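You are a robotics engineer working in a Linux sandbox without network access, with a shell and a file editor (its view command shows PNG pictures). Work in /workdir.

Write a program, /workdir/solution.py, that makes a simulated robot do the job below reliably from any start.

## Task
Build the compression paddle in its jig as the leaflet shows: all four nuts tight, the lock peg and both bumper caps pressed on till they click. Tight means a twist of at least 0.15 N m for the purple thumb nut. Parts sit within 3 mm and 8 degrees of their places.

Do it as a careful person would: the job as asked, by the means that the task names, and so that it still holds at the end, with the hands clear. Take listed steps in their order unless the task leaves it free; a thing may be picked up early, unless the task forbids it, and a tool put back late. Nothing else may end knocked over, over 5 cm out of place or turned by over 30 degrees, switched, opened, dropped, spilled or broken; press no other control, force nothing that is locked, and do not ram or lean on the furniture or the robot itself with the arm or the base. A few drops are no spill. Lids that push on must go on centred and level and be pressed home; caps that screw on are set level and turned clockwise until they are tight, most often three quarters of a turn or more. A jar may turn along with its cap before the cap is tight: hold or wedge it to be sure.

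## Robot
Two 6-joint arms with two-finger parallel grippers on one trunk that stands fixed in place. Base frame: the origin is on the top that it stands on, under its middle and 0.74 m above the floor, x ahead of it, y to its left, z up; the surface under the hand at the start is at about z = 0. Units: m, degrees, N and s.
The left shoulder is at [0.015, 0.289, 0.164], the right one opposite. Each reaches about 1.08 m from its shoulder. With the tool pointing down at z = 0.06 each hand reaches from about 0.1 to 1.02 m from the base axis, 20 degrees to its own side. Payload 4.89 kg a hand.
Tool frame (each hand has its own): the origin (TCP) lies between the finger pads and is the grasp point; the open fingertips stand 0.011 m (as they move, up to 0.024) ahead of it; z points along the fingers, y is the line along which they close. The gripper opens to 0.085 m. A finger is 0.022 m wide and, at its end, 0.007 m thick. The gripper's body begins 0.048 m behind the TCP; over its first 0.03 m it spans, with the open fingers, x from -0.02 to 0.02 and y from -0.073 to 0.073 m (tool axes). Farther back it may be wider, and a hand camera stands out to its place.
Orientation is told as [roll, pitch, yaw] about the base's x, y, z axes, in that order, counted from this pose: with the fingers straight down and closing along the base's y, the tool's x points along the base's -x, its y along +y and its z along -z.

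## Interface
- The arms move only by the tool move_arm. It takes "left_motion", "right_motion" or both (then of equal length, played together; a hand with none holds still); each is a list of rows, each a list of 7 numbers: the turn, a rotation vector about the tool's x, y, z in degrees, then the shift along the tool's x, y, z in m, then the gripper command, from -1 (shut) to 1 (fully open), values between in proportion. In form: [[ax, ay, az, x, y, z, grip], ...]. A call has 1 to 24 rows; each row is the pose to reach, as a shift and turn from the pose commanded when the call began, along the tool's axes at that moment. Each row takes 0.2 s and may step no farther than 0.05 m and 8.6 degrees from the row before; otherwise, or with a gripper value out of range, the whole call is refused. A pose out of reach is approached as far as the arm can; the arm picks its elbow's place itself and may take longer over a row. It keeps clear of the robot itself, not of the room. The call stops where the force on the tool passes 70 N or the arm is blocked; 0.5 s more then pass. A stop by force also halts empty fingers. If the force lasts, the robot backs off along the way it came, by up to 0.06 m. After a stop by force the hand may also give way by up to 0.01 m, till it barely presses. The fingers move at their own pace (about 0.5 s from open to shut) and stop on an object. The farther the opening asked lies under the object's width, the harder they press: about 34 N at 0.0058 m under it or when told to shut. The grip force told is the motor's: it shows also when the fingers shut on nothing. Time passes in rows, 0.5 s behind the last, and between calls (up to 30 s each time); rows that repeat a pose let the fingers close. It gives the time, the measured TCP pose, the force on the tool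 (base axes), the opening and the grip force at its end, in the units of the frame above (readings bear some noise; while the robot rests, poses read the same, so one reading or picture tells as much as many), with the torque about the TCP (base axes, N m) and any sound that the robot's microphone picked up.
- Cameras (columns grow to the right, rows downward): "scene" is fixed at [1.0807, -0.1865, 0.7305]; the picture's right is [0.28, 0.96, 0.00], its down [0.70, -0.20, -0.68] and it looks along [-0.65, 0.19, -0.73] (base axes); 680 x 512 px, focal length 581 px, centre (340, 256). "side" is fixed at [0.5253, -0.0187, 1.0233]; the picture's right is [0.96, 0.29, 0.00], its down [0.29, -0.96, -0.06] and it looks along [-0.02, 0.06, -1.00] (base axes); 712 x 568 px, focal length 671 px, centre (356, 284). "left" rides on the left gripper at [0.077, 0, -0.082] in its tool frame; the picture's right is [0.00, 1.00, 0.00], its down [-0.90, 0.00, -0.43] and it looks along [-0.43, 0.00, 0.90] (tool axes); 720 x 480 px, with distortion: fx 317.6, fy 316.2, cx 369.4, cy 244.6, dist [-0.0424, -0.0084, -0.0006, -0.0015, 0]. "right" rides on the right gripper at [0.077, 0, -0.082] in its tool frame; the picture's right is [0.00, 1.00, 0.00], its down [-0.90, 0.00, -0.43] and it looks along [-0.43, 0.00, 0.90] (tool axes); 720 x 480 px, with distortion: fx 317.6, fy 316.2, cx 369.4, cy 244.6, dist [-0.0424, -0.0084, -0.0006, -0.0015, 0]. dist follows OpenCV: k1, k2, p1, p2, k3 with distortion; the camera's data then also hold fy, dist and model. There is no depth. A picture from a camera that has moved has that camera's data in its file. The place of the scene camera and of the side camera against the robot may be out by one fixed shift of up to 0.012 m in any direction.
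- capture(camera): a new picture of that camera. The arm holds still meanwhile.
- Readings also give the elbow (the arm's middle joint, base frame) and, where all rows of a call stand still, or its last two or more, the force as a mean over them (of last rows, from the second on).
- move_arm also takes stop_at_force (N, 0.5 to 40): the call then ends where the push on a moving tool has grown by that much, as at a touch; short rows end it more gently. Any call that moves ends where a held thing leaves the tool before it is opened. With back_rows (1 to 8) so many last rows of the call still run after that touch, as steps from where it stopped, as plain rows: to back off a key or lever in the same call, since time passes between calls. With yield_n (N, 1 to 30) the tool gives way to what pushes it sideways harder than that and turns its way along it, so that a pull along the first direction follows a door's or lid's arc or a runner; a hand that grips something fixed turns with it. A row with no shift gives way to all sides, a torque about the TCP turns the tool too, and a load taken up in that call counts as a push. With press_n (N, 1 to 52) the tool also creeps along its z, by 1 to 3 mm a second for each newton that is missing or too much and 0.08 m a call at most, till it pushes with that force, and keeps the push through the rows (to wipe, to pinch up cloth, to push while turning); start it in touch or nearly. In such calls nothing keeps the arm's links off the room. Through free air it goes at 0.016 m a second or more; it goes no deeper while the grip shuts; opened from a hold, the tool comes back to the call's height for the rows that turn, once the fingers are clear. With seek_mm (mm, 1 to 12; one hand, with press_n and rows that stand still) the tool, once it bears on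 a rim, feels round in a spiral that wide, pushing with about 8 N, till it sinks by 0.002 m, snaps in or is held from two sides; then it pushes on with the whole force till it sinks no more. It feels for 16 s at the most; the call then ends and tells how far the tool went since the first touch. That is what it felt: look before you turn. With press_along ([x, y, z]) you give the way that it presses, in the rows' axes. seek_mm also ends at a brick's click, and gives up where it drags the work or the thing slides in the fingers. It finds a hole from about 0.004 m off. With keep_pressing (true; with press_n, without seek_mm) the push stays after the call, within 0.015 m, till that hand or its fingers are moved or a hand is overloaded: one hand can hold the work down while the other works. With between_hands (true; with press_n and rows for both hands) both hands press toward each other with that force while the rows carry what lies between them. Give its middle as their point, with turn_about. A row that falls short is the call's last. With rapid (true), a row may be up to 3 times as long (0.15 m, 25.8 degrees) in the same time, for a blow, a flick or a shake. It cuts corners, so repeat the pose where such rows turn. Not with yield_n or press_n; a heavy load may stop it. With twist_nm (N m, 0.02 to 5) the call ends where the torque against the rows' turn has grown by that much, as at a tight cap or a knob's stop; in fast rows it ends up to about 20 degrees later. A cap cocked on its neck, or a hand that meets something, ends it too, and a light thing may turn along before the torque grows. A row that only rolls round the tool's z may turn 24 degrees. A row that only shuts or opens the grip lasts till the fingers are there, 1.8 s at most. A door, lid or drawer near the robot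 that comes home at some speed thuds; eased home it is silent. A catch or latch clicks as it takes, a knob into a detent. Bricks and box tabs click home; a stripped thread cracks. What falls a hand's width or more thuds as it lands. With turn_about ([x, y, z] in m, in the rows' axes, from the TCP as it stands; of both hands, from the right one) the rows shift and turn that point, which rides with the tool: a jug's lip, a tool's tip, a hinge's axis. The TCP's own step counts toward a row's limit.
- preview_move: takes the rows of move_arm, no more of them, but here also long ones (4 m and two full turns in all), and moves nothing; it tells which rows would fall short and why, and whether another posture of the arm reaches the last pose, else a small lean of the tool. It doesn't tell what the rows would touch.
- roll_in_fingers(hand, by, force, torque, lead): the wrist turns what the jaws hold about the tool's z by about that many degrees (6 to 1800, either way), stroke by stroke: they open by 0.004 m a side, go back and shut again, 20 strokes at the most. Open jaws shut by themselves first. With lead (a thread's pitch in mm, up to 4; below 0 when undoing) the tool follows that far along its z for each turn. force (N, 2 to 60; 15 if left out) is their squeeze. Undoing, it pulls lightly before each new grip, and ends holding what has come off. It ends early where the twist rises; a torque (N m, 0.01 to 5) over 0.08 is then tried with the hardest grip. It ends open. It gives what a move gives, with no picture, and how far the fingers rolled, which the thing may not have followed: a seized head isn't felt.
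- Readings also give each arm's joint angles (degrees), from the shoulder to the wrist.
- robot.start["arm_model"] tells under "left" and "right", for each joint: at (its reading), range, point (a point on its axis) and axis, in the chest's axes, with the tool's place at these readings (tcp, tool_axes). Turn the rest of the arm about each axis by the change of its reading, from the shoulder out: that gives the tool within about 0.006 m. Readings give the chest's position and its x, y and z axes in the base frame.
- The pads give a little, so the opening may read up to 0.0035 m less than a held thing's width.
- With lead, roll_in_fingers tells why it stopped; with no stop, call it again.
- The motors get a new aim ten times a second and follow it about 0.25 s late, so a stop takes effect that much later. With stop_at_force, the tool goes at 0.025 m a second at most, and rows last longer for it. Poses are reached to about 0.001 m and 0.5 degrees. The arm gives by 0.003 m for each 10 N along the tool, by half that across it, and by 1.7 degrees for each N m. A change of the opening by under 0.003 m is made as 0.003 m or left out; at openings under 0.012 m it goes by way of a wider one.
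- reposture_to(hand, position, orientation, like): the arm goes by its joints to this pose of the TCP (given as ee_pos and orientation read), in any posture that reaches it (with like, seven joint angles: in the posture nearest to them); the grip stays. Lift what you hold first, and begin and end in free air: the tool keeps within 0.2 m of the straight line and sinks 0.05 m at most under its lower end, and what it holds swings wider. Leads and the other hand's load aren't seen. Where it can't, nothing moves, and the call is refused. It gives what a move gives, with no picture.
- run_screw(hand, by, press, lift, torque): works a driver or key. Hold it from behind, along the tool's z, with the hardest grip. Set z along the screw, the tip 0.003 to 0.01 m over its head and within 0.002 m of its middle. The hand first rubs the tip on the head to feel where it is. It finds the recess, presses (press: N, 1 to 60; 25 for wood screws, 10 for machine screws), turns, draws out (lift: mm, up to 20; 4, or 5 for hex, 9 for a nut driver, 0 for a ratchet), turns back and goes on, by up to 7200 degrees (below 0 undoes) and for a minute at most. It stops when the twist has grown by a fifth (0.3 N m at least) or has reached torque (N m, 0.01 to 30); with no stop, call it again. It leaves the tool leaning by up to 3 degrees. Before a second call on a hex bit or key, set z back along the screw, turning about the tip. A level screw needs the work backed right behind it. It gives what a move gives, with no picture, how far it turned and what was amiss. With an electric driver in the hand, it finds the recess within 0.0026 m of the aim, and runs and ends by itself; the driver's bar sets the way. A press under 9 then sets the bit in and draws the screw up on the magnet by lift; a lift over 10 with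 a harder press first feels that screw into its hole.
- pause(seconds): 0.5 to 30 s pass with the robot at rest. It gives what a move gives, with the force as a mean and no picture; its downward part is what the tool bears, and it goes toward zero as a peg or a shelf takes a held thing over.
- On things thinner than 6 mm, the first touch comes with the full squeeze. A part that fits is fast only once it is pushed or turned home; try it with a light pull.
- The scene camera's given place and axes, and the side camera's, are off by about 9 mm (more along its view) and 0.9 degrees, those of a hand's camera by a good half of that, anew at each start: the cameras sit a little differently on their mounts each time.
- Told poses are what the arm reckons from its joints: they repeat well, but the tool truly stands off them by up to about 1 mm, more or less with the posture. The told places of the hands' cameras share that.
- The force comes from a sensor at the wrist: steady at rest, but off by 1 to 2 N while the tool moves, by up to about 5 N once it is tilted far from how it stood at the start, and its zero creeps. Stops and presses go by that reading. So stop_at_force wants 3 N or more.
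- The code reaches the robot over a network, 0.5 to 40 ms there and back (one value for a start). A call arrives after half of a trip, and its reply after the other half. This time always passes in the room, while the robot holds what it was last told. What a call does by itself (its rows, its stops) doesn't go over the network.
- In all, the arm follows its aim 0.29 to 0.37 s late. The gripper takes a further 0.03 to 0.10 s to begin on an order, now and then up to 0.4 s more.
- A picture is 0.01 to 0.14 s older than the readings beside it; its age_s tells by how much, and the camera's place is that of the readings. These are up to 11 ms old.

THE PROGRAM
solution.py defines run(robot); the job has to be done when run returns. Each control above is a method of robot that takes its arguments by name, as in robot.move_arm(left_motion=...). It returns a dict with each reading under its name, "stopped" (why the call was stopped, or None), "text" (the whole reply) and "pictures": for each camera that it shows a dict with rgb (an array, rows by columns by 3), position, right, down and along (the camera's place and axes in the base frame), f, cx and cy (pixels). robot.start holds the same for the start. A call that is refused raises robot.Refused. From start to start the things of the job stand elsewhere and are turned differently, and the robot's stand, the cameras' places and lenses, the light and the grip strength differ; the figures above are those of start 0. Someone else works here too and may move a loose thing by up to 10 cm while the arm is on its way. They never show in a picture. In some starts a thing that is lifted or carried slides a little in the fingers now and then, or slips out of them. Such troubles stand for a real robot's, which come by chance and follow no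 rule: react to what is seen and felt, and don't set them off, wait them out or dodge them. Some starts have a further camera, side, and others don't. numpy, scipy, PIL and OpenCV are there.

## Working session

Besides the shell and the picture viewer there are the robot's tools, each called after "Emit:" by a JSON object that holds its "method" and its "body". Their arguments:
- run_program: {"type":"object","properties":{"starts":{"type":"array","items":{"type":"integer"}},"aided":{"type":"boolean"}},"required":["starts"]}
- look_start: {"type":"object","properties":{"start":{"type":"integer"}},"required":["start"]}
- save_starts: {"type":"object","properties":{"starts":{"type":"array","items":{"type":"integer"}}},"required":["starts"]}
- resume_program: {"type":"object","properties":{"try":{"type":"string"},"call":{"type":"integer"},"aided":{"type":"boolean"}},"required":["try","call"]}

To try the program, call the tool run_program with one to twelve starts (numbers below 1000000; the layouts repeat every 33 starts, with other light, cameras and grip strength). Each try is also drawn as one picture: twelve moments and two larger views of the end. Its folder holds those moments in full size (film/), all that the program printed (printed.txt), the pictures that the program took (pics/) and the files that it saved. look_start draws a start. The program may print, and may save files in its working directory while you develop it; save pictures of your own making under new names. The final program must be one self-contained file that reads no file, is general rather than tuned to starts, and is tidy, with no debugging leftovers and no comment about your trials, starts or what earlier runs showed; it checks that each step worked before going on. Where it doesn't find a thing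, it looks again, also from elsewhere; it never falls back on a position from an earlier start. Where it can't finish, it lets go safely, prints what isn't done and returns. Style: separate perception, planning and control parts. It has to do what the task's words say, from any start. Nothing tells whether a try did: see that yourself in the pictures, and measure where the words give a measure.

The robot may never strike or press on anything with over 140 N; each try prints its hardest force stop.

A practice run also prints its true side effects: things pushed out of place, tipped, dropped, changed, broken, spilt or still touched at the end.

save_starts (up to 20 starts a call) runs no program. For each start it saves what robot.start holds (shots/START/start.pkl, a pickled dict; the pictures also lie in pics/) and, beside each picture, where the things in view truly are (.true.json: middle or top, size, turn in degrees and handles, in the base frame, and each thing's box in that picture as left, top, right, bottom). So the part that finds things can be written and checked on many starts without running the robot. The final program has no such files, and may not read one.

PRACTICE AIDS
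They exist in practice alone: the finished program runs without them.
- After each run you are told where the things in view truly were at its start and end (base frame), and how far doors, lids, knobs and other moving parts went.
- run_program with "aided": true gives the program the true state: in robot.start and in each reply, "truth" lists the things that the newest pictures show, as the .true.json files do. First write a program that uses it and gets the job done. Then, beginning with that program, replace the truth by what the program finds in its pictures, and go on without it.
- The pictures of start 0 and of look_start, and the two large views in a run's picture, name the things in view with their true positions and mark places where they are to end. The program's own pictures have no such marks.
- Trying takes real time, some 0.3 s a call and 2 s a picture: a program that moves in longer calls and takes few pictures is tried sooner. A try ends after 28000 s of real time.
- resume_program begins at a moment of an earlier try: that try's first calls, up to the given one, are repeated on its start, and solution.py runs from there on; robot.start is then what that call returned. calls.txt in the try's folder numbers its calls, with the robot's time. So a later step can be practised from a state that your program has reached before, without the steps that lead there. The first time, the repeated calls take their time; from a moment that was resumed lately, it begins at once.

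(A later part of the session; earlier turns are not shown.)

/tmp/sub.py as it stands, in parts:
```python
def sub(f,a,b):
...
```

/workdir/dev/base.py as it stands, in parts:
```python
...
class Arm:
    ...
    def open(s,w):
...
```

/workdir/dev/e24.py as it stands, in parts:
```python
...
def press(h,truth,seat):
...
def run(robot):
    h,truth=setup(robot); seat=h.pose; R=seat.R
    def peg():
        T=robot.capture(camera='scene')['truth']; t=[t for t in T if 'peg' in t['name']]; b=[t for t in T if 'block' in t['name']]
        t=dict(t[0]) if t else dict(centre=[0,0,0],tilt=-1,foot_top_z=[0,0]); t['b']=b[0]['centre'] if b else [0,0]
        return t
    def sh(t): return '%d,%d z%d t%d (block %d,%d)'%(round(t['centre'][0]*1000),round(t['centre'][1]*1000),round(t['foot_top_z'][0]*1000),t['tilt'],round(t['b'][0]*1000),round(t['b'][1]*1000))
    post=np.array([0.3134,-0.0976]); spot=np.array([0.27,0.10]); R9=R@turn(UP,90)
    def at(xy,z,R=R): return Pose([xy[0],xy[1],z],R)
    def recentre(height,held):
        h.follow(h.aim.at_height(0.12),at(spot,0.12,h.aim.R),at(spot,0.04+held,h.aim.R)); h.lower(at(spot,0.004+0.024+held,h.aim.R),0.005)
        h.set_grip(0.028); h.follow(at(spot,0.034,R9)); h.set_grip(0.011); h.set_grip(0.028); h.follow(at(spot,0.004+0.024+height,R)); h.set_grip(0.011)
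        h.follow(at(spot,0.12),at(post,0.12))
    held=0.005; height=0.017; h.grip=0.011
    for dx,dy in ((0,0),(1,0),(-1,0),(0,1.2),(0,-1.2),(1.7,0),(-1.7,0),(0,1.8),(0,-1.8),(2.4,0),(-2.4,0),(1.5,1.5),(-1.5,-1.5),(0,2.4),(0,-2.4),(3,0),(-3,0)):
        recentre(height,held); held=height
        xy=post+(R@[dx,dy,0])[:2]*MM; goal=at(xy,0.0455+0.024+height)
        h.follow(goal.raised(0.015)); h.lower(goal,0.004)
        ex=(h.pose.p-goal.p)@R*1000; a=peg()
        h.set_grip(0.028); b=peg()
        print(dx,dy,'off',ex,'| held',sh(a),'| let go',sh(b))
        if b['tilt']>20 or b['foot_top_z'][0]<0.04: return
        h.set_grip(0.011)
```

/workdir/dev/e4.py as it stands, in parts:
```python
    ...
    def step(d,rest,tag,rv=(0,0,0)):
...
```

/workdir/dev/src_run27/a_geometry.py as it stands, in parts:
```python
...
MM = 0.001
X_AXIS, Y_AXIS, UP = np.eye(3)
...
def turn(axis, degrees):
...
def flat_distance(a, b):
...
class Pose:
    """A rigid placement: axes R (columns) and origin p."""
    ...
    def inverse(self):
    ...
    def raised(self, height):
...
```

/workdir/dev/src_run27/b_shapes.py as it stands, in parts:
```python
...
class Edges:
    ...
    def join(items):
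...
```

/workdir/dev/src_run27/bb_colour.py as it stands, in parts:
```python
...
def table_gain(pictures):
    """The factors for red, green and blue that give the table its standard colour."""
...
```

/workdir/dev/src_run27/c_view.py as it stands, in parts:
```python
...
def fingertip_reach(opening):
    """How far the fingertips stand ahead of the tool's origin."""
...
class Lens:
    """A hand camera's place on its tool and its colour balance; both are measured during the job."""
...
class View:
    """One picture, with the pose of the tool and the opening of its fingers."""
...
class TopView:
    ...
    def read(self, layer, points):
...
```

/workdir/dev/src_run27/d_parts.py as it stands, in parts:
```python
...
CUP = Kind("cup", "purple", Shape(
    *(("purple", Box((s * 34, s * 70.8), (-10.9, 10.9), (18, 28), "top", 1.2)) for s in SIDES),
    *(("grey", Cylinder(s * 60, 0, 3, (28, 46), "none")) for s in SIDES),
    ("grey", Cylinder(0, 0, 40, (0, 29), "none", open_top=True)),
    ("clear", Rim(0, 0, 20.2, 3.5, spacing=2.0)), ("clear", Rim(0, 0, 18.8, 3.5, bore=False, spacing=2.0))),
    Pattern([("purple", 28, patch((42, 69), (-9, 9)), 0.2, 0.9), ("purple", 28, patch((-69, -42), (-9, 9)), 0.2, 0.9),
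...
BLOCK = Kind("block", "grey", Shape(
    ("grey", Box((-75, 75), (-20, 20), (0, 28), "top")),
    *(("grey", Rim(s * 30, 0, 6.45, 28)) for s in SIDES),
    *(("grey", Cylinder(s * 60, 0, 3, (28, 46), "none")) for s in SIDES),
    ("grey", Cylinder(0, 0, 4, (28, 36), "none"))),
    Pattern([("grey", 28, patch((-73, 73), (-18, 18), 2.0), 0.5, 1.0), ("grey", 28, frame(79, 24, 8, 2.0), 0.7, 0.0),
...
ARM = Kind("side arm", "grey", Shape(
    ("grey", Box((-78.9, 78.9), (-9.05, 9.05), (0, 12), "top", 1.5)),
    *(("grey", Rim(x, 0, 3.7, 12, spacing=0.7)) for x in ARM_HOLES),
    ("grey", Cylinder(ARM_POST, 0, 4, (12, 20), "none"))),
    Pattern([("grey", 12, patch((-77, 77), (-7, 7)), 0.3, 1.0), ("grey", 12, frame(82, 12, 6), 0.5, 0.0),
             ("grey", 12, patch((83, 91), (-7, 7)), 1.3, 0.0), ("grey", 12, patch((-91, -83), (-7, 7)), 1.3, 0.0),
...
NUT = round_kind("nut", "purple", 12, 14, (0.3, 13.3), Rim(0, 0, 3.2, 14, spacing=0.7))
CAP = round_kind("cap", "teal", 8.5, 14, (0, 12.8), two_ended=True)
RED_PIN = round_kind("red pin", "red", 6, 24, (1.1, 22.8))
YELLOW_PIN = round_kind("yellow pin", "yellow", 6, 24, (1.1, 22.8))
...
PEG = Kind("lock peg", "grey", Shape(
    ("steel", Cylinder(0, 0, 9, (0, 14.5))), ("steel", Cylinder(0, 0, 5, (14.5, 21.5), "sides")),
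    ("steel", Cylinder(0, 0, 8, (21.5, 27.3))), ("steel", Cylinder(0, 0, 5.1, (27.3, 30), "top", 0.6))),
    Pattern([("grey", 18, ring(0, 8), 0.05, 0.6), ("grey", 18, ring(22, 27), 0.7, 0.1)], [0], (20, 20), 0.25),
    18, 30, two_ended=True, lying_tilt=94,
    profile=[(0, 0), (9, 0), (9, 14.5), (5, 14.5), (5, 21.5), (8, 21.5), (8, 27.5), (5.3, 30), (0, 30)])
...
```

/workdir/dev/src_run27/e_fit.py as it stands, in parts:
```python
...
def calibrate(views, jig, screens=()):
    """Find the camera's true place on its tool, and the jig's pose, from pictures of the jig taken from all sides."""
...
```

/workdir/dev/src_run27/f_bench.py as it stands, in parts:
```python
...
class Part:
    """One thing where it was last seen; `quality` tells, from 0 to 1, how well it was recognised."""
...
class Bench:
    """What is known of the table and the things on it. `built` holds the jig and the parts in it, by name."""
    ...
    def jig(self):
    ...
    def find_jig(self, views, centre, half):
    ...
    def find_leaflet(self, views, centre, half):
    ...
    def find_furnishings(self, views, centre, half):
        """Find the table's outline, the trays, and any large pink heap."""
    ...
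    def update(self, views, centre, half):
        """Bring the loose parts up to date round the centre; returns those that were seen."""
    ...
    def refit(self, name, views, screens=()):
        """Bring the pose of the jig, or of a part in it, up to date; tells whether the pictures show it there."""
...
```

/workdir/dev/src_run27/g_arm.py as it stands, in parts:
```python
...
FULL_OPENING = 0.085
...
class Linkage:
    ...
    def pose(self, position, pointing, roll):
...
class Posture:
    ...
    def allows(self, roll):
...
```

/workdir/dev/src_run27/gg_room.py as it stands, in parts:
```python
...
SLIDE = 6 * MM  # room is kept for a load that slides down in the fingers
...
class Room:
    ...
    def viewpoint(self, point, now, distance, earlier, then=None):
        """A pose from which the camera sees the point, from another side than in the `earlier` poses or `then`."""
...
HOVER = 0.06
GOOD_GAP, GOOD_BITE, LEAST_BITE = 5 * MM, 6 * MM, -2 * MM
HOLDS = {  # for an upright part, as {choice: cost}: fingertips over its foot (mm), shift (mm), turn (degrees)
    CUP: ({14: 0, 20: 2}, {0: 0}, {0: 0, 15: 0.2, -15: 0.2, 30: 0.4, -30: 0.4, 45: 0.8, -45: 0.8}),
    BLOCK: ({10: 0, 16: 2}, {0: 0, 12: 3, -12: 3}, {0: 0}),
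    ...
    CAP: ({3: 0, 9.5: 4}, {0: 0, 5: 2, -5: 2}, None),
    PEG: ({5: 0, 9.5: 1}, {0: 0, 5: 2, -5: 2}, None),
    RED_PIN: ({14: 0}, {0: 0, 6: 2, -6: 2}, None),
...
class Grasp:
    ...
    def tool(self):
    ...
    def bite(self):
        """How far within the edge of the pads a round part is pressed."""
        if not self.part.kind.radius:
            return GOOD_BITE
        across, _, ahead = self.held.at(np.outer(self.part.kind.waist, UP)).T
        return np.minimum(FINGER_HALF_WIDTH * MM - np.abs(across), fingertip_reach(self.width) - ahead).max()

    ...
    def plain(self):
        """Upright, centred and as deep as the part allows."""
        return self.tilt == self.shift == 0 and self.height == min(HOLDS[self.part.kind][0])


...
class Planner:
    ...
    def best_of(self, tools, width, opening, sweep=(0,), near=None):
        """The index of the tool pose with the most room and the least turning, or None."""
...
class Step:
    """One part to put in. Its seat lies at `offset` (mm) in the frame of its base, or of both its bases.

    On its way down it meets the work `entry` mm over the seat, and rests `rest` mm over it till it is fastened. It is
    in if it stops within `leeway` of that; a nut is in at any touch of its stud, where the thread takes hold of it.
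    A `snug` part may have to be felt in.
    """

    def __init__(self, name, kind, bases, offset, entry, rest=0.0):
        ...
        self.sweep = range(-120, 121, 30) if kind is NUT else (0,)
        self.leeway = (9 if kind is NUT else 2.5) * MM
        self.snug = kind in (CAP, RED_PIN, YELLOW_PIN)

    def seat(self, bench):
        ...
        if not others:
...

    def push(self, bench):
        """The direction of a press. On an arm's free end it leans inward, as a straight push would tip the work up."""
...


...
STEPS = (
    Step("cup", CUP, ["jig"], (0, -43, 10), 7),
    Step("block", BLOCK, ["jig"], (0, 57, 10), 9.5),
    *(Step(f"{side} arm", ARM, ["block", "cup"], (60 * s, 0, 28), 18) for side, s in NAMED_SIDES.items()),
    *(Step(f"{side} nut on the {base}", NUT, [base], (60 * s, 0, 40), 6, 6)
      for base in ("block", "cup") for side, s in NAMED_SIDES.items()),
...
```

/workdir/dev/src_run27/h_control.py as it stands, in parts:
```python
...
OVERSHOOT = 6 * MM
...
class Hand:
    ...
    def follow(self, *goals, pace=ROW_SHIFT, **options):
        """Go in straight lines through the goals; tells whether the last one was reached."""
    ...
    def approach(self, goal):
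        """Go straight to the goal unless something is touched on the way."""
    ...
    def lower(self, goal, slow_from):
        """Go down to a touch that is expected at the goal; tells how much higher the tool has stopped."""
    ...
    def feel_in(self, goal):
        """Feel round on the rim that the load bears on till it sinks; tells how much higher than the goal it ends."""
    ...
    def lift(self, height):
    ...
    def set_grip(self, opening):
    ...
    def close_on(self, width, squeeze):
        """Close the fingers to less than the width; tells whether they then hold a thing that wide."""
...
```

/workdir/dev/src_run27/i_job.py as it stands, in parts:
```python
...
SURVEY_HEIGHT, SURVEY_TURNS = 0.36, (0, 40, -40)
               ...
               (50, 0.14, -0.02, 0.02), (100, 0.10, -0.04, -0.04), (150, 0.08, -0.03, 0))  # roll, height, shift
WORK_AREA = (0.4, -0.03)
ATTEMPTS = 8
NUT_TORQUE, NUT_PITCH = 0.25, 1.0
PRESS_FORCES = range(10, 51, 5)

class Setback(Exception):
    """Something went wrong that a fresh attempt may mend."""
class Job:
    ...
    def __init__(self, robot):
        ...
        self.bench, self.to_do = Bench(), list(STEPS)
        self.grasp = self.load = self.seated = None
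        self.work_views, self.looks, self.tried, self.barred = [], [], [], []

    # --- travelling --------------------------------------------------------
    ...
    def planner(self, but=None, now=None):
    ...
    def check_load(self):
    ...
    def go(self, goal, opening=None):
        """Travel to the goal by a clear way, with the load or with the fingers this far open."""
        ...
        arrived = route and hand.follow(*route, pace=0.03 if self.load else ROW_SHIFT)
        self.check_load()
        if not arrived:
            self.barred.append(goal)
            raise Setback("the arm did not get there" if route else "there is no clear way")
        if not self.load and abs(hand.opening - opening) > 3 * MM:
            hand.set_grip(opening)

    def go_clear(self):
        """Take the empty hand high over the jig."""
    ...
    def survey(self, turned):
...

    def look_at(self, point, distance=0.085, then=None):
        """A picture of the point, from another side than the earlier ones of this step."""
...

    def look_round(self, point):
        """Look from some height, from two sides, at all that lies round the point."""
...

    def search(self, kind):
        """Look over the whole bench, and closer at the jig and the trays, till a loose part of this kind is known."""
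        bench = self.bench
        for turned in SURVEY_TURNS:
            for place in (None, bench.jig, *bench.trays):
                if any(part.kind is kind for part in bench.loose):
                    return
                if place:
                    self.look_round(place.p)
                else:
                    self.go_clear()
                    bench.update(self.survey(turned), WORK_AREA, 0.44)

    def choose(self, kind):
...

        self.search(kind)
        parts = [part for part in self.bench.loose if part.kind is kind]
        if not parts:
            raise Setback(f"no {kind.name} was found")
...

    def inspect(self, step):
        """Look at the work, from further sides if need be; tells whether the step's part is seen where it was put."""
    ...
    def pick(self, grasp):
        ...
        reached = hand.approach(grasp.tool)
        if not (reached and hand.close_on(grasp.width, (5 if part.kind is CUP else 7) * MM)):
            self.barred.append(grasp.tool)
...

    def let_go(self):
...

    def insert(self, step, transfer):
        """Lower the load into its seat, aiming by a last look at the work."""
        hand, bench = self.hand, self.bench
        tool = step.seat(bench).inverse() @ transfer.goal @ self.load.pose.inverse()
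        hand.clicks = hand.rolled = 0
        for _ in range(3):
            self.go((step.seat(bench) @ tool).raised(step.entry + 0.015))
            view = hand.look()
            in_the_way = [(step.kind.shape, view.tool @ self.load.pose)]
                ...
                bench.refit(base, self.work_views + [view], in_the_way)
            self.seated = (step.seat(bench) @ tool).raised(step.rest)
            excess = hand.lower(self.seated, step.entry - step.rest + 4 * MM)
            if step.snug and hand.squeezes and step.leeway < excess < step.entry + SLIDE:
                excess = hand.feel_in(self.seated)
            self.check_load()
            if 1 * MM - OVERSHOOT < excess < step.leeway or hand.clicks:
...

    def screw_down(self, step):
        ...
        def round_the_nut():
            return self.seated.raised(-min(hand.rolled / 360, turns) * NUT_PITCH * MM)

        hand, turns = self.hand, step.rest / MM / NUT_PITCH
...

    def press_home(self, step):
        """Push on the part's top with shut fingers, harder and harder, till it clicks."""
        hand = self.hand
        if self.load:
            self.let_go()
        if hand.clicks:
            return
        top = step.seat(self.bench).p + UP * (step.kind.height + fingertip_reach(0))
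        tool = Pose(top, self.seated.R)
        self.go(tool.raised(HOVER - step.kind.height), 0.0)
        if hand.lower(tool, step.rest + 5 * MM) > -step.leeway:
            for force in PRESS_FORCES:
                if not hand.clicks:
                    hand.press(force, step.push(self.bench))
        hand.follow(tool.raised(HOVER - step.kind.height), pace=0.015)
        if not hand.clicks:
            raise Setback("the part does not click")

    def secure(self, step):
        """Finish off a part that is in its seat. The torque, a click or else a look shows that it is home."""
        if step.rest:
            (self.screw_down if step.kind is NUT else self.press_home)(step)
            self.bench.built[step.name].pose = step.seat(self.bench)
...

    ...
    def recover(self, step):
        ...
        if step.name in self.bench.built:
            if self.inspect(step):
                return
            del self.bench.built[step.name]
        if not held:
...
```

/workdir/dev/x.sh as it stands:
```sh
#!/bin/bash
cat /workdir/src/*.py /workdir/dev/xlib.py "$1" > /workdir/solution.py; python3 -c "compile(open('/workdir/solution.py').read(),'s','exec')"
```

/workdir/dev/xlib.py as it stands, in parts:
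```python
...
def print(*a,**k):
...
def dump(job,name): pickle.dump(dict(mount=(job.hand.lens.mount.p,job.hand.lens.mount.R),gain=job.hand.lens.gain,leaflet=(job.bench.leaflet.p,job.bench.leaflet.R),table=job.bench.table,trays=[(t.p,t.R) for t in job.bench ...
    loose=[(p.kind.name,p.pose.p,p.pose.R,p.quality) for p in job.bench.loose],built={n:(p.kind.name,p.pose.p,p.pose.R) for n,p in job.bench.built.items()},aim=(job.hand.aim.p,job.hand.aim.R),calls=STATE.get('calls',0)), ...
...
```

```bash
cd /workdir && sed -n 1,32p runs/032_start1000/log.txt | cut -c1-250
```

```text
1110.4    ~ left [270.5 100.4  33. ] F [-0.7 -0.2  1.1] M [  4. -11.   1.] w18.0 g22 stopped in row 5 (left hand): TOUCH
1110.4   lowered, off goal [0.5 0.4 0. ] F [-0.7 -0.2  1.1]
1128.3    ~ left [313.2 -97.9  85. ] F [ 0.1 -0.5  0.3] M [-4. -9.  2.] w15.7 g19 stopped in row 7 (left hand): TOUCH
1128.3   lowered, off goal [-0.2 -0.3 -1.5] F [ 0.1 -0.5  0.3]
1129.3 PRINT 0 0 off [ 0.1 -0.3  1.5] | held 313,-98 z44 t1 (block 314,-97) | let go 313,-98 z44 t1 (block 314,-97)
1136.5    ~ left [269.9  99.8  44.7] F [-1.2 -0.1  1.1] M [  4. -19.   2.] w15.7 g18 stopped in row 5 (left hand): TOUCH
1136.5   lowered, off goal [-0.1 -0.2 -0.3] F [-1.2 -0.1  1.1]
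1154.2    ~ left [313.5 -97.3  86.3] F [-1.1 -0.1  0.6] M [ -2. -16.   1.] w15.7 g19 stopped in row 6 (left hand): TOUCH
1154.2   lowered, off goal [ 1.1  0.  -0.2] F [-1.1 -0.1  0.6]
1155.2 PRINT 1 0 off [-1.   0.3  0.2] | held 313,-97 z45 t0 (block 314,-97) | let go 313,-97 z45 t0 (block 314,-97)
1157.7    ~ left [305.9 -66.6 120.4] F [-0.8 -0.2  0.6] M [  3. -13.   0.] w14.0 g1 stopped in row 5 (left hand): the held thing left the tool; the commanded pose is now the measured one
1168.6   lowered, off goal [ 0.2 -0.3 -6.7] F [-0.8  0.2  1.2]
1184.5    ~ left [315.  -98.9  96.4] F [-0.7  0.1  1.7] M [  2. -15.   2.] w11.2 g0 stopped in row 4 (left hand): TOUCH
1184.5   lowered, off goal [ 0.6 -1.   9.9] F [-0.7  0.1  1.7]
1185.6 PRINT -1 0 off [-0.9 -0.9 -9.9] | held 314,-98 z43 t4 (block 314,-97) | let go 314,-98 z43 t4 (block 314,-97)
1193.3   lowered, off goal [-0.7  0.1 -6. ] F [-0.9  0.   0.7]
1209.2    ~ left [313.6 -96.9  96.8] F [-1.   0.2  1.2] M [ -4. -18.   1.] w11.2 g0 stopped in row 4 (left hand): TOUCH
1209.2   lowered, off goal [-0.1 -0.5 10.3] F [-1.   0.2  1.2]
1210.2 PRINT 0 1.2 off [ -0.1  -0.5 -10.3] | held 314,-97 z43 t3 (block 314,-97) | let go 314,-97 z43 t3 (block 314,-97)
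1217.9   lowered, off goal [-0.4  0.1 -6.4] F [-0.8 -0.1  0.8]
1233.7    ~ left [313.4 -98.8  97.4] F [-1.7  0.6  0.7] M [ -7. -24.   2.] w11.2 g0 stopped in row 3 (left hand): TOUCH
1233.7   lowered, off goal [ 0.3 -0.  10.9] F [-1.7  0.6  0.7]
1234.8 PRINT 0 -1.2 off [ -0.3   0.  -10.9] | held 314,-99 z43 t6 (block 314,-97) | let go 314,-99 z43 t6 (block 314,-97)
1242.5   lowered, off goal [-0.8 -0.2 -6. ] F [-0.5  0.   1. ]
1258.4    ~ left [312.5 -97.9  97.3] F [-1.4 -0.2  2. ] M [ -4. -17.   2.] w11.2 g0 stopped in row 4 (left hand): TOUCH
1258.4   lowered, off goal [ 0.7 -0.7 10.8] F [-1.4 -0.2  2. ]
1259.4 PRINT 1.7 0 off [ -0.9  -0.5 -10.8] | held 314,-99 z42 t9 (block 314,-97) | let go 314,-99 z42 t9 (block 314,-97)
1267.1   lowered, off goal [ 0.6  0.2 -6.3] F [-0.8  0.6  0.6]
1283.4    ~ left [315.3 -99.1  97. ] F [-0.8 -0.9  2.2] M [  5. -13.   3.] w11.2 g0 stopped in row 4 (left hand): TOUCH
1283.4   lowered, off goal [ 0.3 -1.1 10.5] F [-0.8 -0.9  2.2]
1284.4 PRINT -1.7 0 off [ -0.6  -1.  -10.5] | held 314,-100 z42 t11 (block 314,-97) | let go 314,-100 z42 t12 (block 314,-97)
1292.1   lowered, off goal [-0.3  0.6 -6.7] F [-0.5 -0.2  0.7]
```

```bash
cd /workdir && python - <<'E'
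s=open('dev/e24.py').read()
s=s.replace("recentre(height,held); held=height","recentre(height,held)")
s=s.replace("""        if b['tilt']>20 or b['foot_top_z'][0]<0.04: return
        h.set_grip(0.011)""","""        if b['tilt']>20 or b['foot_top_z'][0]<0.04: return
        h.follow(at(post,0.0745)); h.set_grip(0.008); h.lift(0.01)
        if not h.squeezes: print('stuck'); return""")
s=s.replace("((0,0),(1,0),(-1,0),(0,1.2),(0,-1.2),(1.7,0),(-1.7,0),(0,1.8),(0,-1.8),(2.4,0),(-2.4,0),(1.5,1.5),(-1.5,-1.5),(0,2.4),(0,-2.4),(3,0),(-3,0))","((-1,0),(1.7,0),(-1.7,0),(0,1.6),(0,-1.6),(2.4,0),(-2.4,0),(1.5,1.5),(-1.5,-1.5),(0,2.2),(0,-2.2),(3,0),(-3,0))")
open('dev/e24.py','w').write(s)
E
dev/x.sh dev/e24.py
```

```text
(no output)
```

Emit:
{"method": "resume_program", "body": {"try": "027_start1000", "call": 269, "aided": true}}

```text
start 1000: the program ran to its end; ended at 1270 s after 111 calls; force stops 0; side effects: none; picture: runs/033_start1000/film.png
truly, at the start (base frame, m): black paddle jig middle [0.354, -0.056, 0.018], turned 135.0 degrees; grey carrier block middle [0.482, -0.301, 0.027], turned 136.0 degrees; clear spot cup middle [0.137, 0.085, 0.027], turned 127.0 degrees; silver side arm middle [0.522, -0.239, 0.014], turned -134.0 degrees; red coding pin middle [0.453, 0.084, 0.012], turned -33.0 degrees; silver side arm middle [0.562, -0.197, 0.014], turned -134.0 degrees; yellow coding pin middle [0.665, -0.16, 0.016], turned -60.0 degrees; purple thumb nut middle [0.262, 0.098, 0.011], turned 127.0 degrees; purple thumb nut middle [0.214, 0.121, 0.011], turned 77.0 degrees; purple thumb nut middle [0.316, 0.139, 0.011], turned 127.0 degrees; purple thumb nut middle [0.15, 0.188, 0.011], turned 76.0 degrees; teal bumper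 cap middle [0.746, -0.252, 0.007], turned 131.0 degrees; teal bumper cap middle [0.51, 0.027, 0.007], turned -123.0 degrees; steel lock peg middle [0.265, 0.224, 0.013], turned -33.0 degrees; paddle leaflet middle [0.181, -0.245, 0.133], turned 130.0 degrees; paddle arm tray middle [0.55, -0.231, 0.006], turned 136.0 degrees
truly, at the end (base frame, m): black paddle jig middle [0.353, -0.057, 0.018], turned 135.0 degrees; grey carrier block middle [0.314, -0.097, 0.033], turned 135.0 degrees; clear spot cup middle [0.384, -0.026, 0.033], turned 135.0 degrees; silver side arm middle [0.403, -0.093, 0.048], turned 135.0 degrees; red coding pin middle [0.335, -0.118, 0.039], turned 57.0 degrees; silver side arm middle [0.316, -0.009, 0.048], turned 136.0 degrees; yellow coding pin middle [0.292, -0.076, 0.039], turned -135.0 degrees; purple thumb nut middle [0.356, -0.14, 0.057], turned 97.0 degrees; purple thumb nut middle [0.426, -0.068, 0.057], turned 59.0 degrees; purple thumb nut middle [0.271, -0.055, 0.057], turned -164.0 degrees; purple thumb nut middle [0.341, 0.016, 0.057], turned 87.0 degrees; teal bumper cap middle [0.746, -0.252, 0.007], turned 131.0 degrees; teal bumper cap middle [0.51, 0.027, 0.007], turned -123.0 degrees; steel lock peg middle [0.231, -0.08, 0.009], turned 33.0 degrees; paddle leaflet middle [0.181, -0.245, 0.133], turned 130.0 degrees; paddle cup tray middle [0.202, 0.135, 0.006], turned 127.0 degrees
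1129 -1 0 off [-0.3 -0.7  0.9] | held 314,-98 z45 t3 (block 314,-97) | let go 314,-98 z45 t3 (block 314,-97)
1158 1.7 0 off [-1.3 -0.3  1.9] | held 313,-98 z44 t2 (block 314,-97) | let go 313,-98 z44 t2 (block 314,-97)
1186 -1.7 0 off [-1.   0.1  0.4] | held 315,-98 z44 t5 (block 314,-97) | let go 315,-98 z44 t5 (block 314,-97)
1214 0 1.6 off [-1.1 -0.7 -0.1] | held 314,-97 z45 t2 (block 314,-97) | let go 314,-97 z46 t2 (block 314,-97)
1242 0 -1.6 off [-0.9  0.2  0.1] | held 313,-99 z45 t2 (block 314,-97) | let go 313,-99 z45 t2 (block 314,-97)
1270 2.4 0 off [ 0.5 -0.4 -1.6] | held 311,-97 z47 t0 (block 314,-97) | let go 231,-80 z-4 t94 (block 314,-97)
```

```bash
cd /workdir
for f in runs/02[45]_start*/log.txt; do echo -n "$(echo $f | cut -d/ -f2 | cut -c5-): "; grep -m1 prepared $f | grep -o "lock[0-9.]*" | cut -c5- | sort -r | tr '\n' ' '; echo; done | paste - - - ; grep -h "PRINT" runs/02[45]_start*/log.txt | grep -v built | cut -c8- | sort | uniq -c
```

```text
start100: 1.02 	start103: 0.89 	start104: 0.89 
start106: 0.87 	start108: 0.85 	start112: 0.94 
start117: 0.88 0.74 	start119: 0.96 	start120: 0.74 
start121: 0.88 	start122: 0.87 	start99: 0.89 
start106: 0.89 	start24: 0.92 	start25: 0.87 
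start26: 0.93 	start27: 0.87 	start28: 0.85 
start29: 0.84 	start30: 0.88 	start31: 0.89 
start32: 0.87 	start5: 0.92 	start7: 0.89 
      1 PRINT Not done: right nut on the block, left nut on the cup, right nut on the cup, yellow pin, red pin, lock peg, left cap, right cap
      1 PRINT Stopping: the right nut on the block did not succeed in 8 attempts
      1 PRINT block: the part does not go in
      1 PRINT cup: the part does not go in
      2 PRINT cup: the part left the fingers
      1 PRINT left cap: the fingers missed the part
      1 PRINT lock peg: the part left the fingers
      1 PRINT right cap: the part left the fingers
      8 PRINT right nut on the block: there is no clear way
```

```bash
cd /workdir && cat dev/lib.py | head -30; cat > dev/t_replay.py <<'E'
import sys,json,glob,pickle
sys.path.insert(0,'/workdir/dev')
src=''.join(open(f).read() for f in sorted(glob.glob('/workdir/src/*.py')))
exec(src)
np.set_printoptions(precision=1,suppress=True,linewidth=200)
def load(run):
    lens=Lens(); V={}
    for f in sorted(glob.glob('/workdir/runs/%s/pics/*_left.json'%run)):
        j=json.load(open(f)); n=int(f.split('/')[-1][:3]); j['rgb']=cv2.imread(f[:-4]+'png')[...,::-1].copy()
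        cam=Pose(j['position'],Rotation.from_matrix(np.c_[j['right'],j['down'],j['along']]).as_matrix())
        V[n]=View(j,cam@Lens.NOMINAL.inverse(),FULL_OPENING,lens)
    del V[0]
    return V,lens
def prepared(V,lens):
    L=list(V.values()); sv=[]
    for v in L:
        if abs(v.tool.p[2]-0.36)<0.005: sv.append(v)
        else: break
    lens.gain=table_gain([v.raw for v in sv]); B=Bench(); B.find_jig(sv,WORK_AREA,0.4); B.find_leaflet(sv,WORK_AREA,0.48)
    close=[v for v in L[len(sv):len(sv)+7] if flat_distance(v.tool.p,B.jig.p)<0.07]
    fit=calibrate(sv+close,B.jig); B.built['jig'].pose=fit.pose; print('calib',fit.share,len(sv),len(close),(lens.mount.p-Lens.NOMINAL.p)*1000)
    B.find_leaflet(sv,WORK_AREA,0.48); B.find_furnishings(sv,(0.35,-0.03),0.52); B.update(sv,WORK_AREA,0.44)
    return B
if __name__=='__main__':
    V,lens=load('027_start1000'); B=prepared(V,lens)
    print([(p.kind.name,p.centre*1000) for p in B.loose if p.kind is PEG])
    for s in STEPS[:10]:
        B.built[s.name]=Part(s.kind,s.seat(B))
        if s.kind in (CUP,BLOCK,ARM): B.refit(s.name,[V[270],V[272]])
    print('block',B.built['block'].pose.p*1000,'tool at 309',V[309].tool.p*1000)
    B.loose=[p for p in B.loose if p.kind is CAP]
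    print({n:np.round(v.tool.p*1000).tolist() for n,v in V.items() if n>=331})
    pickle.dump(dict(mount=(lens.mount.p,lens.mount.R),gain=lens.gain,leaflet=(B.leaflet.p,B.leaflet.R),table=B.table,trays=[(t.p,t.R) for t in B.trays],clutter=B.clutter,loose=[(p.kind.name,p.pose.p,p.pose.R,p.quality) for p in B.loose],built={n:(p.kind.name,p.pose.p,p.pose.R) for n,p in B.built.items()}),open('/tmp/st1000.pkl','wb'))
    for grp in ([340,342],[344,346,348,351,353]):
        vs=[V[n] for n in grp]
        B.update(vs,*((V[340].tool.p,0.19) if len(grp)==2 else (WORK_AREA,0.44)))
        print(grp,[(p.centre*1000,round(p.quality,2),round(p.pose.tilt)) for p in B.loose if p.kind is PEG])
E
python dev/t_replay.py
```

```text
import glob,pickle,sys
PIXEL_ORIGIN=0.0
for f in sorted(glob.glob('/workdir/src/*.py')):
    exec(compile(open(f).read(),f,'exec'))
sys.path.insert(0,'/workdir/dev')
from mont import mont
np.set_printoptions(precision=2,suppress=True,linewidth=200)
def cam_tool(pic):
    R=np.c_[pic['right'],pic['down'],pic['along']]; U,_,V=np.linalg.svd(R)
    return Pose(pic['position'],U@V)@nominal_mount().inverse()
def draw(view,items,box=None,k=4,gain=1.2,ms=None,pad=15):
    pts=[]
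    for shape,pose in items:
        e,_=shape.visible_edges(pose.local(view.camera.p)); pts.append(view.project(pose.at(e.point)))
    pts=np.concatenate(pts)
    H,W=view.raw.shape[:2]
    if box is None:
        lo=np.clip(pts.min(0)-pad,0,[W-9,H-9]).astype(int); hi=np.clip(pts.max(0)+pad,lo+8,[W,H]).astype(int)
    else: lo,hi=np.array(box[:2]),np.array(box[2:])
    if k>20: k=k/max(hi-lo)
    im=np.clip(view.rgb[lo[1]:hi[1],lo[0]:hi[0],::-1]*gain,0,255).astype(np.uint8)
    im=cv2.resize(im,None,fx=k,fy=k,interpolation=cv2.INTER_CUBIC)
    for p in pts: cv2.circle(im,tuple(np.round(((p-lo+0.5)*k-0.5)*16).astype(int).tolist()),14,(0,255,0),-1,cv2.LINE_AA,4)
    if ms is not None:
        for p in ms.pixels: cv2.circle(im,tuple(np.round(((p-lo+0.5)*k-0.5)*16).astype(int).tolist()),14,(0,0,255),-1,cv2.LINE_AA,4)
    return im
def load(folder,name,lens):
    d=pickle.load(open(f'/workdir/runs/{folder}/{name}.pkl','rb')); v=View(d[0],Pose(d[1],d[2]),d[3],lens); v.truth=d[4] if len(d)>4 else None; return v
def quick_balance(views):
    px=np.concatenate([v.raw[::6,::6].reshape(-1,3) for v in views]).astype(float)
calib 0.9525745257452575 5 7 [-1.7  0.6  2.5]
[('lock peg', array([264.8, 224.9,  12.9]))]
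block [313.5 -97.4  10. ] tool at 309 [314.2 -97.3  88.3]
{331: [354.0, -57.0, 150.0], 333: [354.0, -58.0, 149.0], 335: [353.0, -57.0, 149.0], 338: [354.0, -57.0, 149.0], 340: [313.0, -97.0, 180.0], 342: [312.0, -96.0, 178.0], 344: [377.0, 216.0, 92.0], 346: [377.0, 216.0, 179.0], 348: [377.0, 216.0, 178.0], 351: [560.0, -140.0, 358.0], 353: [439.0, -20.0, 359.0], 356: [329.0, 150.0, 359.0], 358: [271.0, 199.0, 359.0], 360: [360.0, 20.0, 359.0], 362: [354.0, -57.0, 179.0], 364: [353.0, -57.0, 179.0], 366: [526.0, 67.0, 92.0], 368: [526.0, 67.0, 179.0], 370: [526.0, 68.0, 178.0], 373: [560.0, -140.0, 358.0], 375: [440.0, -20.0, 358.0], 377: [329.0, 150.0, 359.0], 379: [270.0, 199.0, 358.0], 381: [360.0, 20.0, 359.0], 383: [354.0, -56.0, 180.0], 385: [354.0, -56.0, 179.0], 387: [203.0, 134.0, 178.0], 390: [203.0, 134.0, 179.0], 392: [551.0, -229.0, 179.0], 394: [551.0, -229.0, 178.0], 397: [560.0, -140.0, 359.0], 399: [440.0, -21.0, 358.0], 401: [329.0, 149.0, 359.0], 403: [270.0, 200.0, 359.0], 405: [360.0, 20.0, 359.0], 408: [354.0, -56.0, 178.0], 410: [354.0, -56.0, 178.0], 412: [203.0, 134.0, 179.0], 414: [202.0, 134.0, 179.0], 416: [550.0, -228.0, 179.0], 418: [551.0, -229.0, 179.0], 421: [559.0, -141.0, 359.0], 424: [440.0, -20.0, 359.0], 426: [330.0, 150.0, 358.0], 428: [271.0, 201.0, 359.0], 430: [360.0, 20.0, 359.0], 432: [354.0, -57.0, 179.0], 434: [354.0, -56.0, 179.0], 436: [203.0, 134.0, 179.0], 438: [203.0, 135.0, 179.0], 440: [203.0, 134.0, 178.0], 442: [203.0, 134.0, 179.0], 444: [204.0, 134.0, 178.0], 446: [204.0, 134.0, 179.0], 449: [560.0, -140.0, 358.0], 451: [440.0, -20.0, 359.0], 453: [329.0, 150.0, 358.0], 455: [269.0, 200.0, 359.0], 457: [360.0, 20.0, 359.0], 460: [360.0, 20.0, 179.0], 462: [360.0, 20.0, 179.0], 464: [359.0, 20.0, 178.0], 466: [359.0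, 19.0, 178.0], 468: [359.0, 20.0, 178.0], 471: [359.0, 20.0, 179.0], 474: [559.0, -141.0, 358.0], 476: [440.0, -20.0, 359.0], 478: [329.0, 150.0, 358.0], 480: [269.0, 199.0, 359.0], 482: [360.0, 19.0, 358.0], 484: [361.0, 19.0, 179.0], 486: [361.0, 19.0, 178.0]}
[340, 342] []
[344, 346, 348, 351, 353] []
```

```bash
cd /workdir && python - <<'E'
import sys; sys.path.insert(0,'/tmp')
from sub import sub
# head grip
sub('gg_room.py','''HOLDS = {  # for an upright part, as {choice: cost}: fingertips over its foot (mm), shift (mm), turn (degrees)
''','''# For an upright part, as {choice: cost}: fingertips over its foot (mm), shift (mm), turn (degrees). The peg is put on
# by its head, so that its foot can swing onto the post without cocking it much.
HOLDS = {
''')
sub('gg_room.py','PEG: ({5: 0, 9.5: 1}, {0: 0, 5: 2, -5: 2}, None),','PEG: ({17: 0, 5: 1, 9.5: 2}, {0: 0, 5: 2, -5: 2}, None),')
sub('gg_room.py','''        if not self.part.kind.radius:
            return GOOD_BITE
''','''        if not self.part.kind.radius or self.plain:
            return GOOD_BITE
''')
sub('gg_room.py','''        """Upright, centred and as deep as the part allows."""
        return self.tilt == self.shift == 0 and self.height == min(HOLDS[self.part.kind][0])
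''','''        """Upright, centred and at the height that suits the part best."""
        return self.part.upright and self.tilt == self.shift == HOLDS[self.part.kind][0][self.height] == 0
''')
sub('i_job.py','(5 if part.kind is CUP else 7) * MM','(5 if part.kind is CUP else 8) * MM')
# candidates
sub('i_job.py','''    def look_at(self, point, distance=0.085, then=None):''','''    def look_at(self, point, distance=CLOSE_UP, then=None):''')
sub('i_job.py','''WORK_AREA = (0.4, -0.03)
''','''WORK_AREA = (0.4, -0.03)
CLOSE_UP = 0.085
''')
sub('i_job.py','''    def search(self, kind):
        """Look over the whole bench, and closer at the jig and the trays, till a loose part of this kind is known."""
        bench = self.bench
        for turned in SURVEY_TURNS:
            for place in (None, bench.jig, *bench.trays):
                if any(part.kind is kind for part in bench.loose):
                    return
                if place:
                    self.look_round(place.p)
                else:
                    self.go_clear()
                    bench.update(self.survey(turned), WORK_AREA, 0.44)
''','''    def candidates(self, kind):
        """The known loose parts of this kind that the camera can get close to."""
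        room = self.room()
        return [part for part in self.bench.loose
                if part.kind is kind and room.viewpoint(part.centre, self.hand.aim, CLOSE_UP, [])]

    def search(self, kind):
        """Look over the whole bench, and closer at the jig and the trays, till there are candidates; returns them."""
        bench = self.bench
        for turned in SURVEY_TURNS:
            for place in (None, bench.jig, *bench.trays):
                if found := self.candidates(kind):
                    return found
                if place:
                    self.look_round(place.p)
                else:
                    self.go_clear()
                    bench.update(self.survey(turned), WORK_AREA, 0.44)
        return self.candidates(kind)
''')
sub('i_job.py','''        self.search(kind)
        parts = [part for part in self.bench.loose if part.kind is kind]
        if not parts:''','''        parts = self.search(kind)
        if not parts:''')
# seated pose relative to the seat
sub('i_job.py','''        self.grasp = self.load = self.seated = None
''','''        self.grasp = self.load = self.tool_on_seat = None
        self.felt = False
''')
sub('i_job.py','''    def insert(self, step, transfer):
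        """Lower the load into its seat, aiming by a last look at the work."""
        hand, bench = self.hand, self.bench
        tool = step.seat(bench).inverse() @ transfer.goal @ self.load.pose.inverse()
        hand.clicks = hand.rolled = 0
        for _ in range(3):
            self.go((step.seat(bench) @ tool).raised(step.entry + 0.015))
''','''    def seated(self, step, height):
        """The tool's pose while it holds the step's part this high over its seat."""
        return (step.seat(self.bench) @ self.tool_on_seat).raised(height)

    def insert(self, step, transfer):
        """Lower the load into its seat, aiming by a last look at the work."""
        hand, bench = self.hand, self.bench
        self.tool_on_seat = step.seat(bench).inverse() @ transfer.goal @ self.load.pose.inverse()
        hand.clicks = hand.rolled = 0
        for _ in range(3):
            self.go(self.seated(step, step.entry + 0.015))
''')
sub('i_job.py','''            self.seated = (step.seat(bench) @ tool).raised(step.rest)
            excess = hand.lower(self.seated, step.entry - step.rest + 4 * MM)
            if step.snug and hand.squeezes and step.leeway < excess < step.entry + SLIDE:
                excess = hand.feel_in(self.seated)
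''','''            goal = self.seated(step, step.rest)
            excess = hand.lower(goal, step.entry - step.rest + 4 * MM)
            if step.snug and hand.squeezes and step.leeway < excess < step.entry + SLIDE:
                excess = hand.feel_in(goal)
''')
sub('i_job.py','''            return self.seated.raised(-min(hand.rolled / 360, turns) * NUT_PITCH * MM)
''','''            return self.seated(step, max(0.0, turns - hand.rolled / 360) * NUT_PITCH * MM)
''')
sub('i_job.py','''    def press_home(self, step):
        """Push on the part's top with shut fingers, harder and harder, till it clicks."""
        hand = self.hand
        if self.load:
            self.let_go()
        if hand.clicks:
            return
        top = step.seat(self.bench).p + UP * (step.kind.height + fingertip_reach(0))
        tool = Pose(top, self.seated.R)
        self.go(tool.raised(HOVER - step.kind.height), 0.0)
        if hand.lower(tool, step.rest + 5 * MM) > -step.leeway:
            for force in PRESS_FORCES:
                if not hand.clicks:
                    hand.press(force, step.push(self.bench))
        hand.follow(tool.raised(HOVER - step.kind.height), pace=0.015)
        if not hand.clicks:
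            raise Setback("the part does not click")
''','''    def straighten(self, step):
        """Pinch a part that stands askew on its post from two sides."""
        hand, width = self.hand, step.kind.width
        tool = Pose(step.seat(self.bench).p + UP * (step.rest + 3 * MM + fingertip_reach(width)), self.seated(step, 0).R)
        for quarter in (90, 0):
            tools = [tool @ Pose(R=turn(UP, quarter + flip)) for flip in (0, 180)]
            best = self.planner(self.bench.built[step.name]).best_of(tools, width, width + 10 * MM)
            if best is not None:
                self.go(tools[best].raised(HOVER), width + 10 * MM)
                if hand.approach(tools[best]):
                    hand.close_on(width, SQUEEZE)
                    hand.set_grip(width + 10 * MM)
                hand.lift(HOVER)

    def press_home(self, step):
        """Push on the part's top with shut fingers, harder and harder, till it clicks."""
        hand = self.hand
        if self.load:
            self.let_go()
        elif not hand.clicks:
            self.straighten(step)
        if hand.clicks:
            return
        tool = Pose(step.seat(self.bench).p + UP * (step.kind.height + fingertip_reach(0)), self.seated(step, 0).R)
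        self.go(tool.raised(HOVER - step.kind.height), 0.0)
        self.felt = hand.lower(tool, step.rest + 5 * MM) > -step.leeway
        for force in PRESS_FORCES:
            if self.felt and not hand.clicks:
                hand.press(force, step.push(self.bench))
        hand.follow(tool.raised(HOVER - step.kind.height), pace=0.015)
        if not hand.clicks:
            raise Setback("the part does not click" if self.felt else "the part is not felt on its post")
''')
sub('i_job.py','(5 if part.kind is CUP else 8) * MM','CUP_SQUEEZE if part.kind is CUP else SQUEEZE')
sub('i_job.py','''NUT_TORQUE, NUT_PITCH''','''SQUEEZE, CUP_SQUEEZE = 8 * MM, 5 * MM
NUT_TORQUE, NUT_PITCH''') if False else None
s=open('/workdir/src/i_job.py').read().replace('NUT_TORQUE, NUT_PITCH = 0.25, 1.0\n','SQUEEZE, CUP_SQUEEZE = 8 * MM, 5 * MM\nNUT_TORQUE, NUT_PITCH = 0.25, 1.0\n'); open('/workdir/src/i_job.py','w').write(s)
sub('i_job.py','''            if self.inspect(step):
                return
            del''','''            if self.inspect(step) or self.felt:
                return
            del''')
sub('i_job.py','''        self.looks, self.tried, self.barred = [], [], []
        for attempt''','''        self.looks, self.tried, self.barred, self.felt = [], [], [], False
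        for attempt''')
E
grep -n "seated\|plain" src/*.py; awk 'length>120{print FILENAME":"FNR": "length}' src/*.py
```

```text
src/gg_room.py:181:        if not self.part.kind.radius or self.plain:
src/gg_room.py:187:    def plain(self):
src/gg_room.py:277:        grasps = [grasp for grasp in carrying_grasps(part) if grasp.plain or not part.kind.radius]
src/i_job.py:243:    def seated(self, step, height):
src/i_job.py:253:            self.go(self.seated(step, step.entry + 0.015))
src/i_job.py:261:            goal = self.seated(step, step.rest)
src/i_job.py:275:            return self.seated(step, max(0.0, turns - hand.rolled / 360) * NUT_PITCH * MM)
src/i_job.py:294:        tool = Pose(step.seat(self.bench).p + UP * (step.rest + 3 * MM + fingertip_reach(width)), self.seated(step, 0).R)
src/i_job.py:314:        tool = Pose(step.seat(self.bench).p + UP * (step.kind.height + fingertip_reach(0)), self.seated(step, 0).R)
src/i_job.py:294: 121
```

```bash
cd /workdir && python - <<'E'
import sys,re; sys.path.insert(0,'/tmp')
from sub import sub
s=open('src/i_job.py').read()
a=s.index('    def straighten(self'); b=s.index('    def secure(self')
s=s[:a]+'''    def over_post(self, step, height, opening):
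        """The tool's pose with the fingertips this high over the step's seat."""
        return Pose(step.seat(self.bench).p + UP * (height + fingertip_reach(opening)), self.seated(step, 0).R)

    def straighten(self, step):
        """Pinch a part that stands askew on its post from two sides."""
        hand, width = self.hand, step.kind.width
        tool, opening = self.over_post(step, step.rest + 3 * MM, width), width + 10 * MM
        for quarter in (90, 0):
            tools = [tool @ Pose(R=turn(UP, quarter + flip)) for flip in (0, 180)]
            best = self.planner(self.bench.built[step.name]).best_of(tools, width, opening)
            if best is not None:
                self.go(tools[best].raised(HOVER), opening)
                if hand.approach(tools[best]):
                    hand.close_on(width, SQUEEZE)
                    hand.set_grip(opening)
                hand.lift(HOVER)

    def touch_top(self, step, forces=()):
        """Feel for the part's top with shut fingers and press with these forces till it clicks; tells if it is there."""
        hand, tool = self.hand, self.over_post(step, step.kind.height, 0.0)
        above = tool.raised(HOVER - step.kind.height)
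        self.go(above, 0.0)
        felt = hand.lower(tool, step.rest + 5 * MM) > -OVERSHOOT / 2
        for force in forces:
            if felt and not hand.clicks:
                hand.press(force, step.push(self.bench))
        hand.follow(above, pace=0.015)
        return felt

    def press_home(self, step):
        """Push on the part's top, harder and harder, till it clicks."""
        hand = self.hand
        if self.load:
            self.let_go()
        elif not hand.clicks:
            self.straighten(step)
        if not hand.clicks:
            self.touch_top(step, PRESS_FORCES)
        if not hand.clicks:
            raise Setback("the part does not click")

'''+s[b:]
open('src/i_job.py','w').write(s)
sub('i_job.py','''        self.felt = False
''','')
sub('i_job.py','self.looks, self.tried, self.barred, self.felt = [], [], [], False','self.looks, self.tried, self.barred = [], [], []')
sub('i_job.py','if self.inspect(step) or self.felt:','if self.inspect(step) or step.pressed and self.touch_top(step):')
sub('i_job.py','''            self.check_load()
            if 1 * MM - OVERSHOOT < excess < step.leeway or hand.clicks:
                bench.built[step.name] = Part(step.kind, step.seat(bench).raised(step.rest))
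                return
            hand.lift(0.015)
''','''            home = 1 * MM - OVERSHOOT < excess < step.leeway or hand.clicks
            if not home:
                hand.lift(0.015)
            if home or not hand.squeezes:  # a part that leaves the fingers here may well stand in its seat
                bench.built[step.name] = Part(step.kind, step.seat(bench).raised(step.rest))
                self.check_load()
                return
''')
sub('i_job.py','(self.screw_down if step.kind is NUT else self.press_home)(step)','(self.press_home if step.pressed else self.screw_down)(step)')
sub('gg_room.py','''    in if it stops within `leeway` of that; a nut is in at any touch of its stud, where the thread takes hold of it.
    A `snug` part may have to be felt in.
''','''    in if it stops within `leeway` of that; a nut or the peg is in at any touch, as only its stud or post can stop it.
    A `snug` part may have to be felt in.
''')
sub('gg_room.py','''        self.leeway = (9 if kind is NUT else 2.5) * MM
        self.snug = kind in (CAP, RED_PIN, YELLOW_PIN)
''','''        self.leeway = (9 if kind in (NUT, PEG) else 2.5) * MM
        self.snug, self.pressed = kind in (CAP, RED_PIN, YELLOW_PIN), kind in (PEG, CAP)
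''')
E
awk 'length>120{print FILENAME":"FNR": "length}' src/*.py; sed -n '/def insert/,/def screw_down/p;/def secure/,/def finish/p' src/i_job.py
```

```text
src/i_job.py:311: 121
    def insert(self, step, transfer):
        """Lower the load into its seat, aiming by a last look at the work."""
        hand, bench = self.hand, self.bench
        self.tool_on_seat = step.seat(bench).inverse() @ transfer.goal @ self.load.pose.inverse()
        hand.clicks = hand.rolled = 0
        for _ in range(3):
            self.go(self.seated(step, step.entry + 0.015))
            view = hand.look()
            in_the_way = [(step.kind.shape, view.tool @ self.load.pose)]
            if bench.follow_jig([view], in_the_way):
                self.work_views = []
                continue
            for base in step.bases:
                bench.refit(base, self.work_views + [view], in_the_way)
            goal = self.seated(step, step.rest)
            excess = hand.lower(goal, step.entry - step.rest + 4 * MM)
            if step.snug and hand.squeezes and step.leeway < excess < step.entry + SLIDE:
                excess = hand.feel_in(goal)
            home = 1 * MM - OVERSHOOT < excess < step.leeway or hand.clicks
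            if not home:
                hand.lift(0.015)
            if home or not hand.squeezes:  # a part that leaves the fingers here may well stand in its seat
                bench.built[step.name] = Part(step.kind, step.seat(bench).raised(step.rest))
                self.check_load()
                return
        raise Setback("the part does not go in")

    def screw_down(self, step):
    def secure(self, step):
        """Finish off a part that is in its seat. The torque, a click or else a look shows that it is home."""
        if step.rest:
            (self.press_home if step.pressed else self.screw_down)(step)
            self.bench.built[step.name].pose = step.seat(self.bench)
        elif self.load:
            self.let_go()
        if not self.inspect(step) and not step.rest:
            raise Setback("the part is not seen in its seat")

    # --- the whole job -----------------------------------------------------

    def empty_hand(self):
        """Set down what is held, on a free spot or else where it was taken, or draw the empty fingers back."""
        hand = self.hand
        if self.load and hand.squeezes:
            transfer = self.planner().to_free_spot(self.grasp, self.to_do[0], hand.pose.p)
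            self.set_down(transfer.goal if transfer else self.grasp.part.pose)
            return
        self.load = None
        if hand.squeezes:
            hand.set_grip(min(hand.opening + 0.01, FULL_OPENING))
        hand.lift(max(0.0, 0.11 - hand.aim.p[2]))

    def recover(self, step):
        """Empty the hand and take a fresh look at the place where things went wrong."""
        spot, held = self.hand.pose.p, self.load and self.hand.squeezes
        self.empty_hand()
        if step.name in self.bench.built:
            if self.inspect(step) or step.pressed and self.touch_top(step):
                return
            del self.bench.built[step.name]
        if not held:
            self.look_round(spot)

    def do(self, step):
        self.looks, self.tried, self.barred = [], [], []
        for attempt in range(ATTEMPTS):
            try:
                if attempt:
                    self.recover(step)
                if attempt and attempt % 3 == 0:
                    self.go_clear()
                    self.map_bench(self.survey(0))
                if step.name not in self.bench.built:
                    self.insert(step, self.fetch(step))
                self.secure(step)
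                return
            except self.troubles as trouble:
                print(f"{step.name}: {trouble}")
        raise Setback(f"the {step.name} did not succeed in {ATTEMPTS} attempts")

    def finish(self):
```

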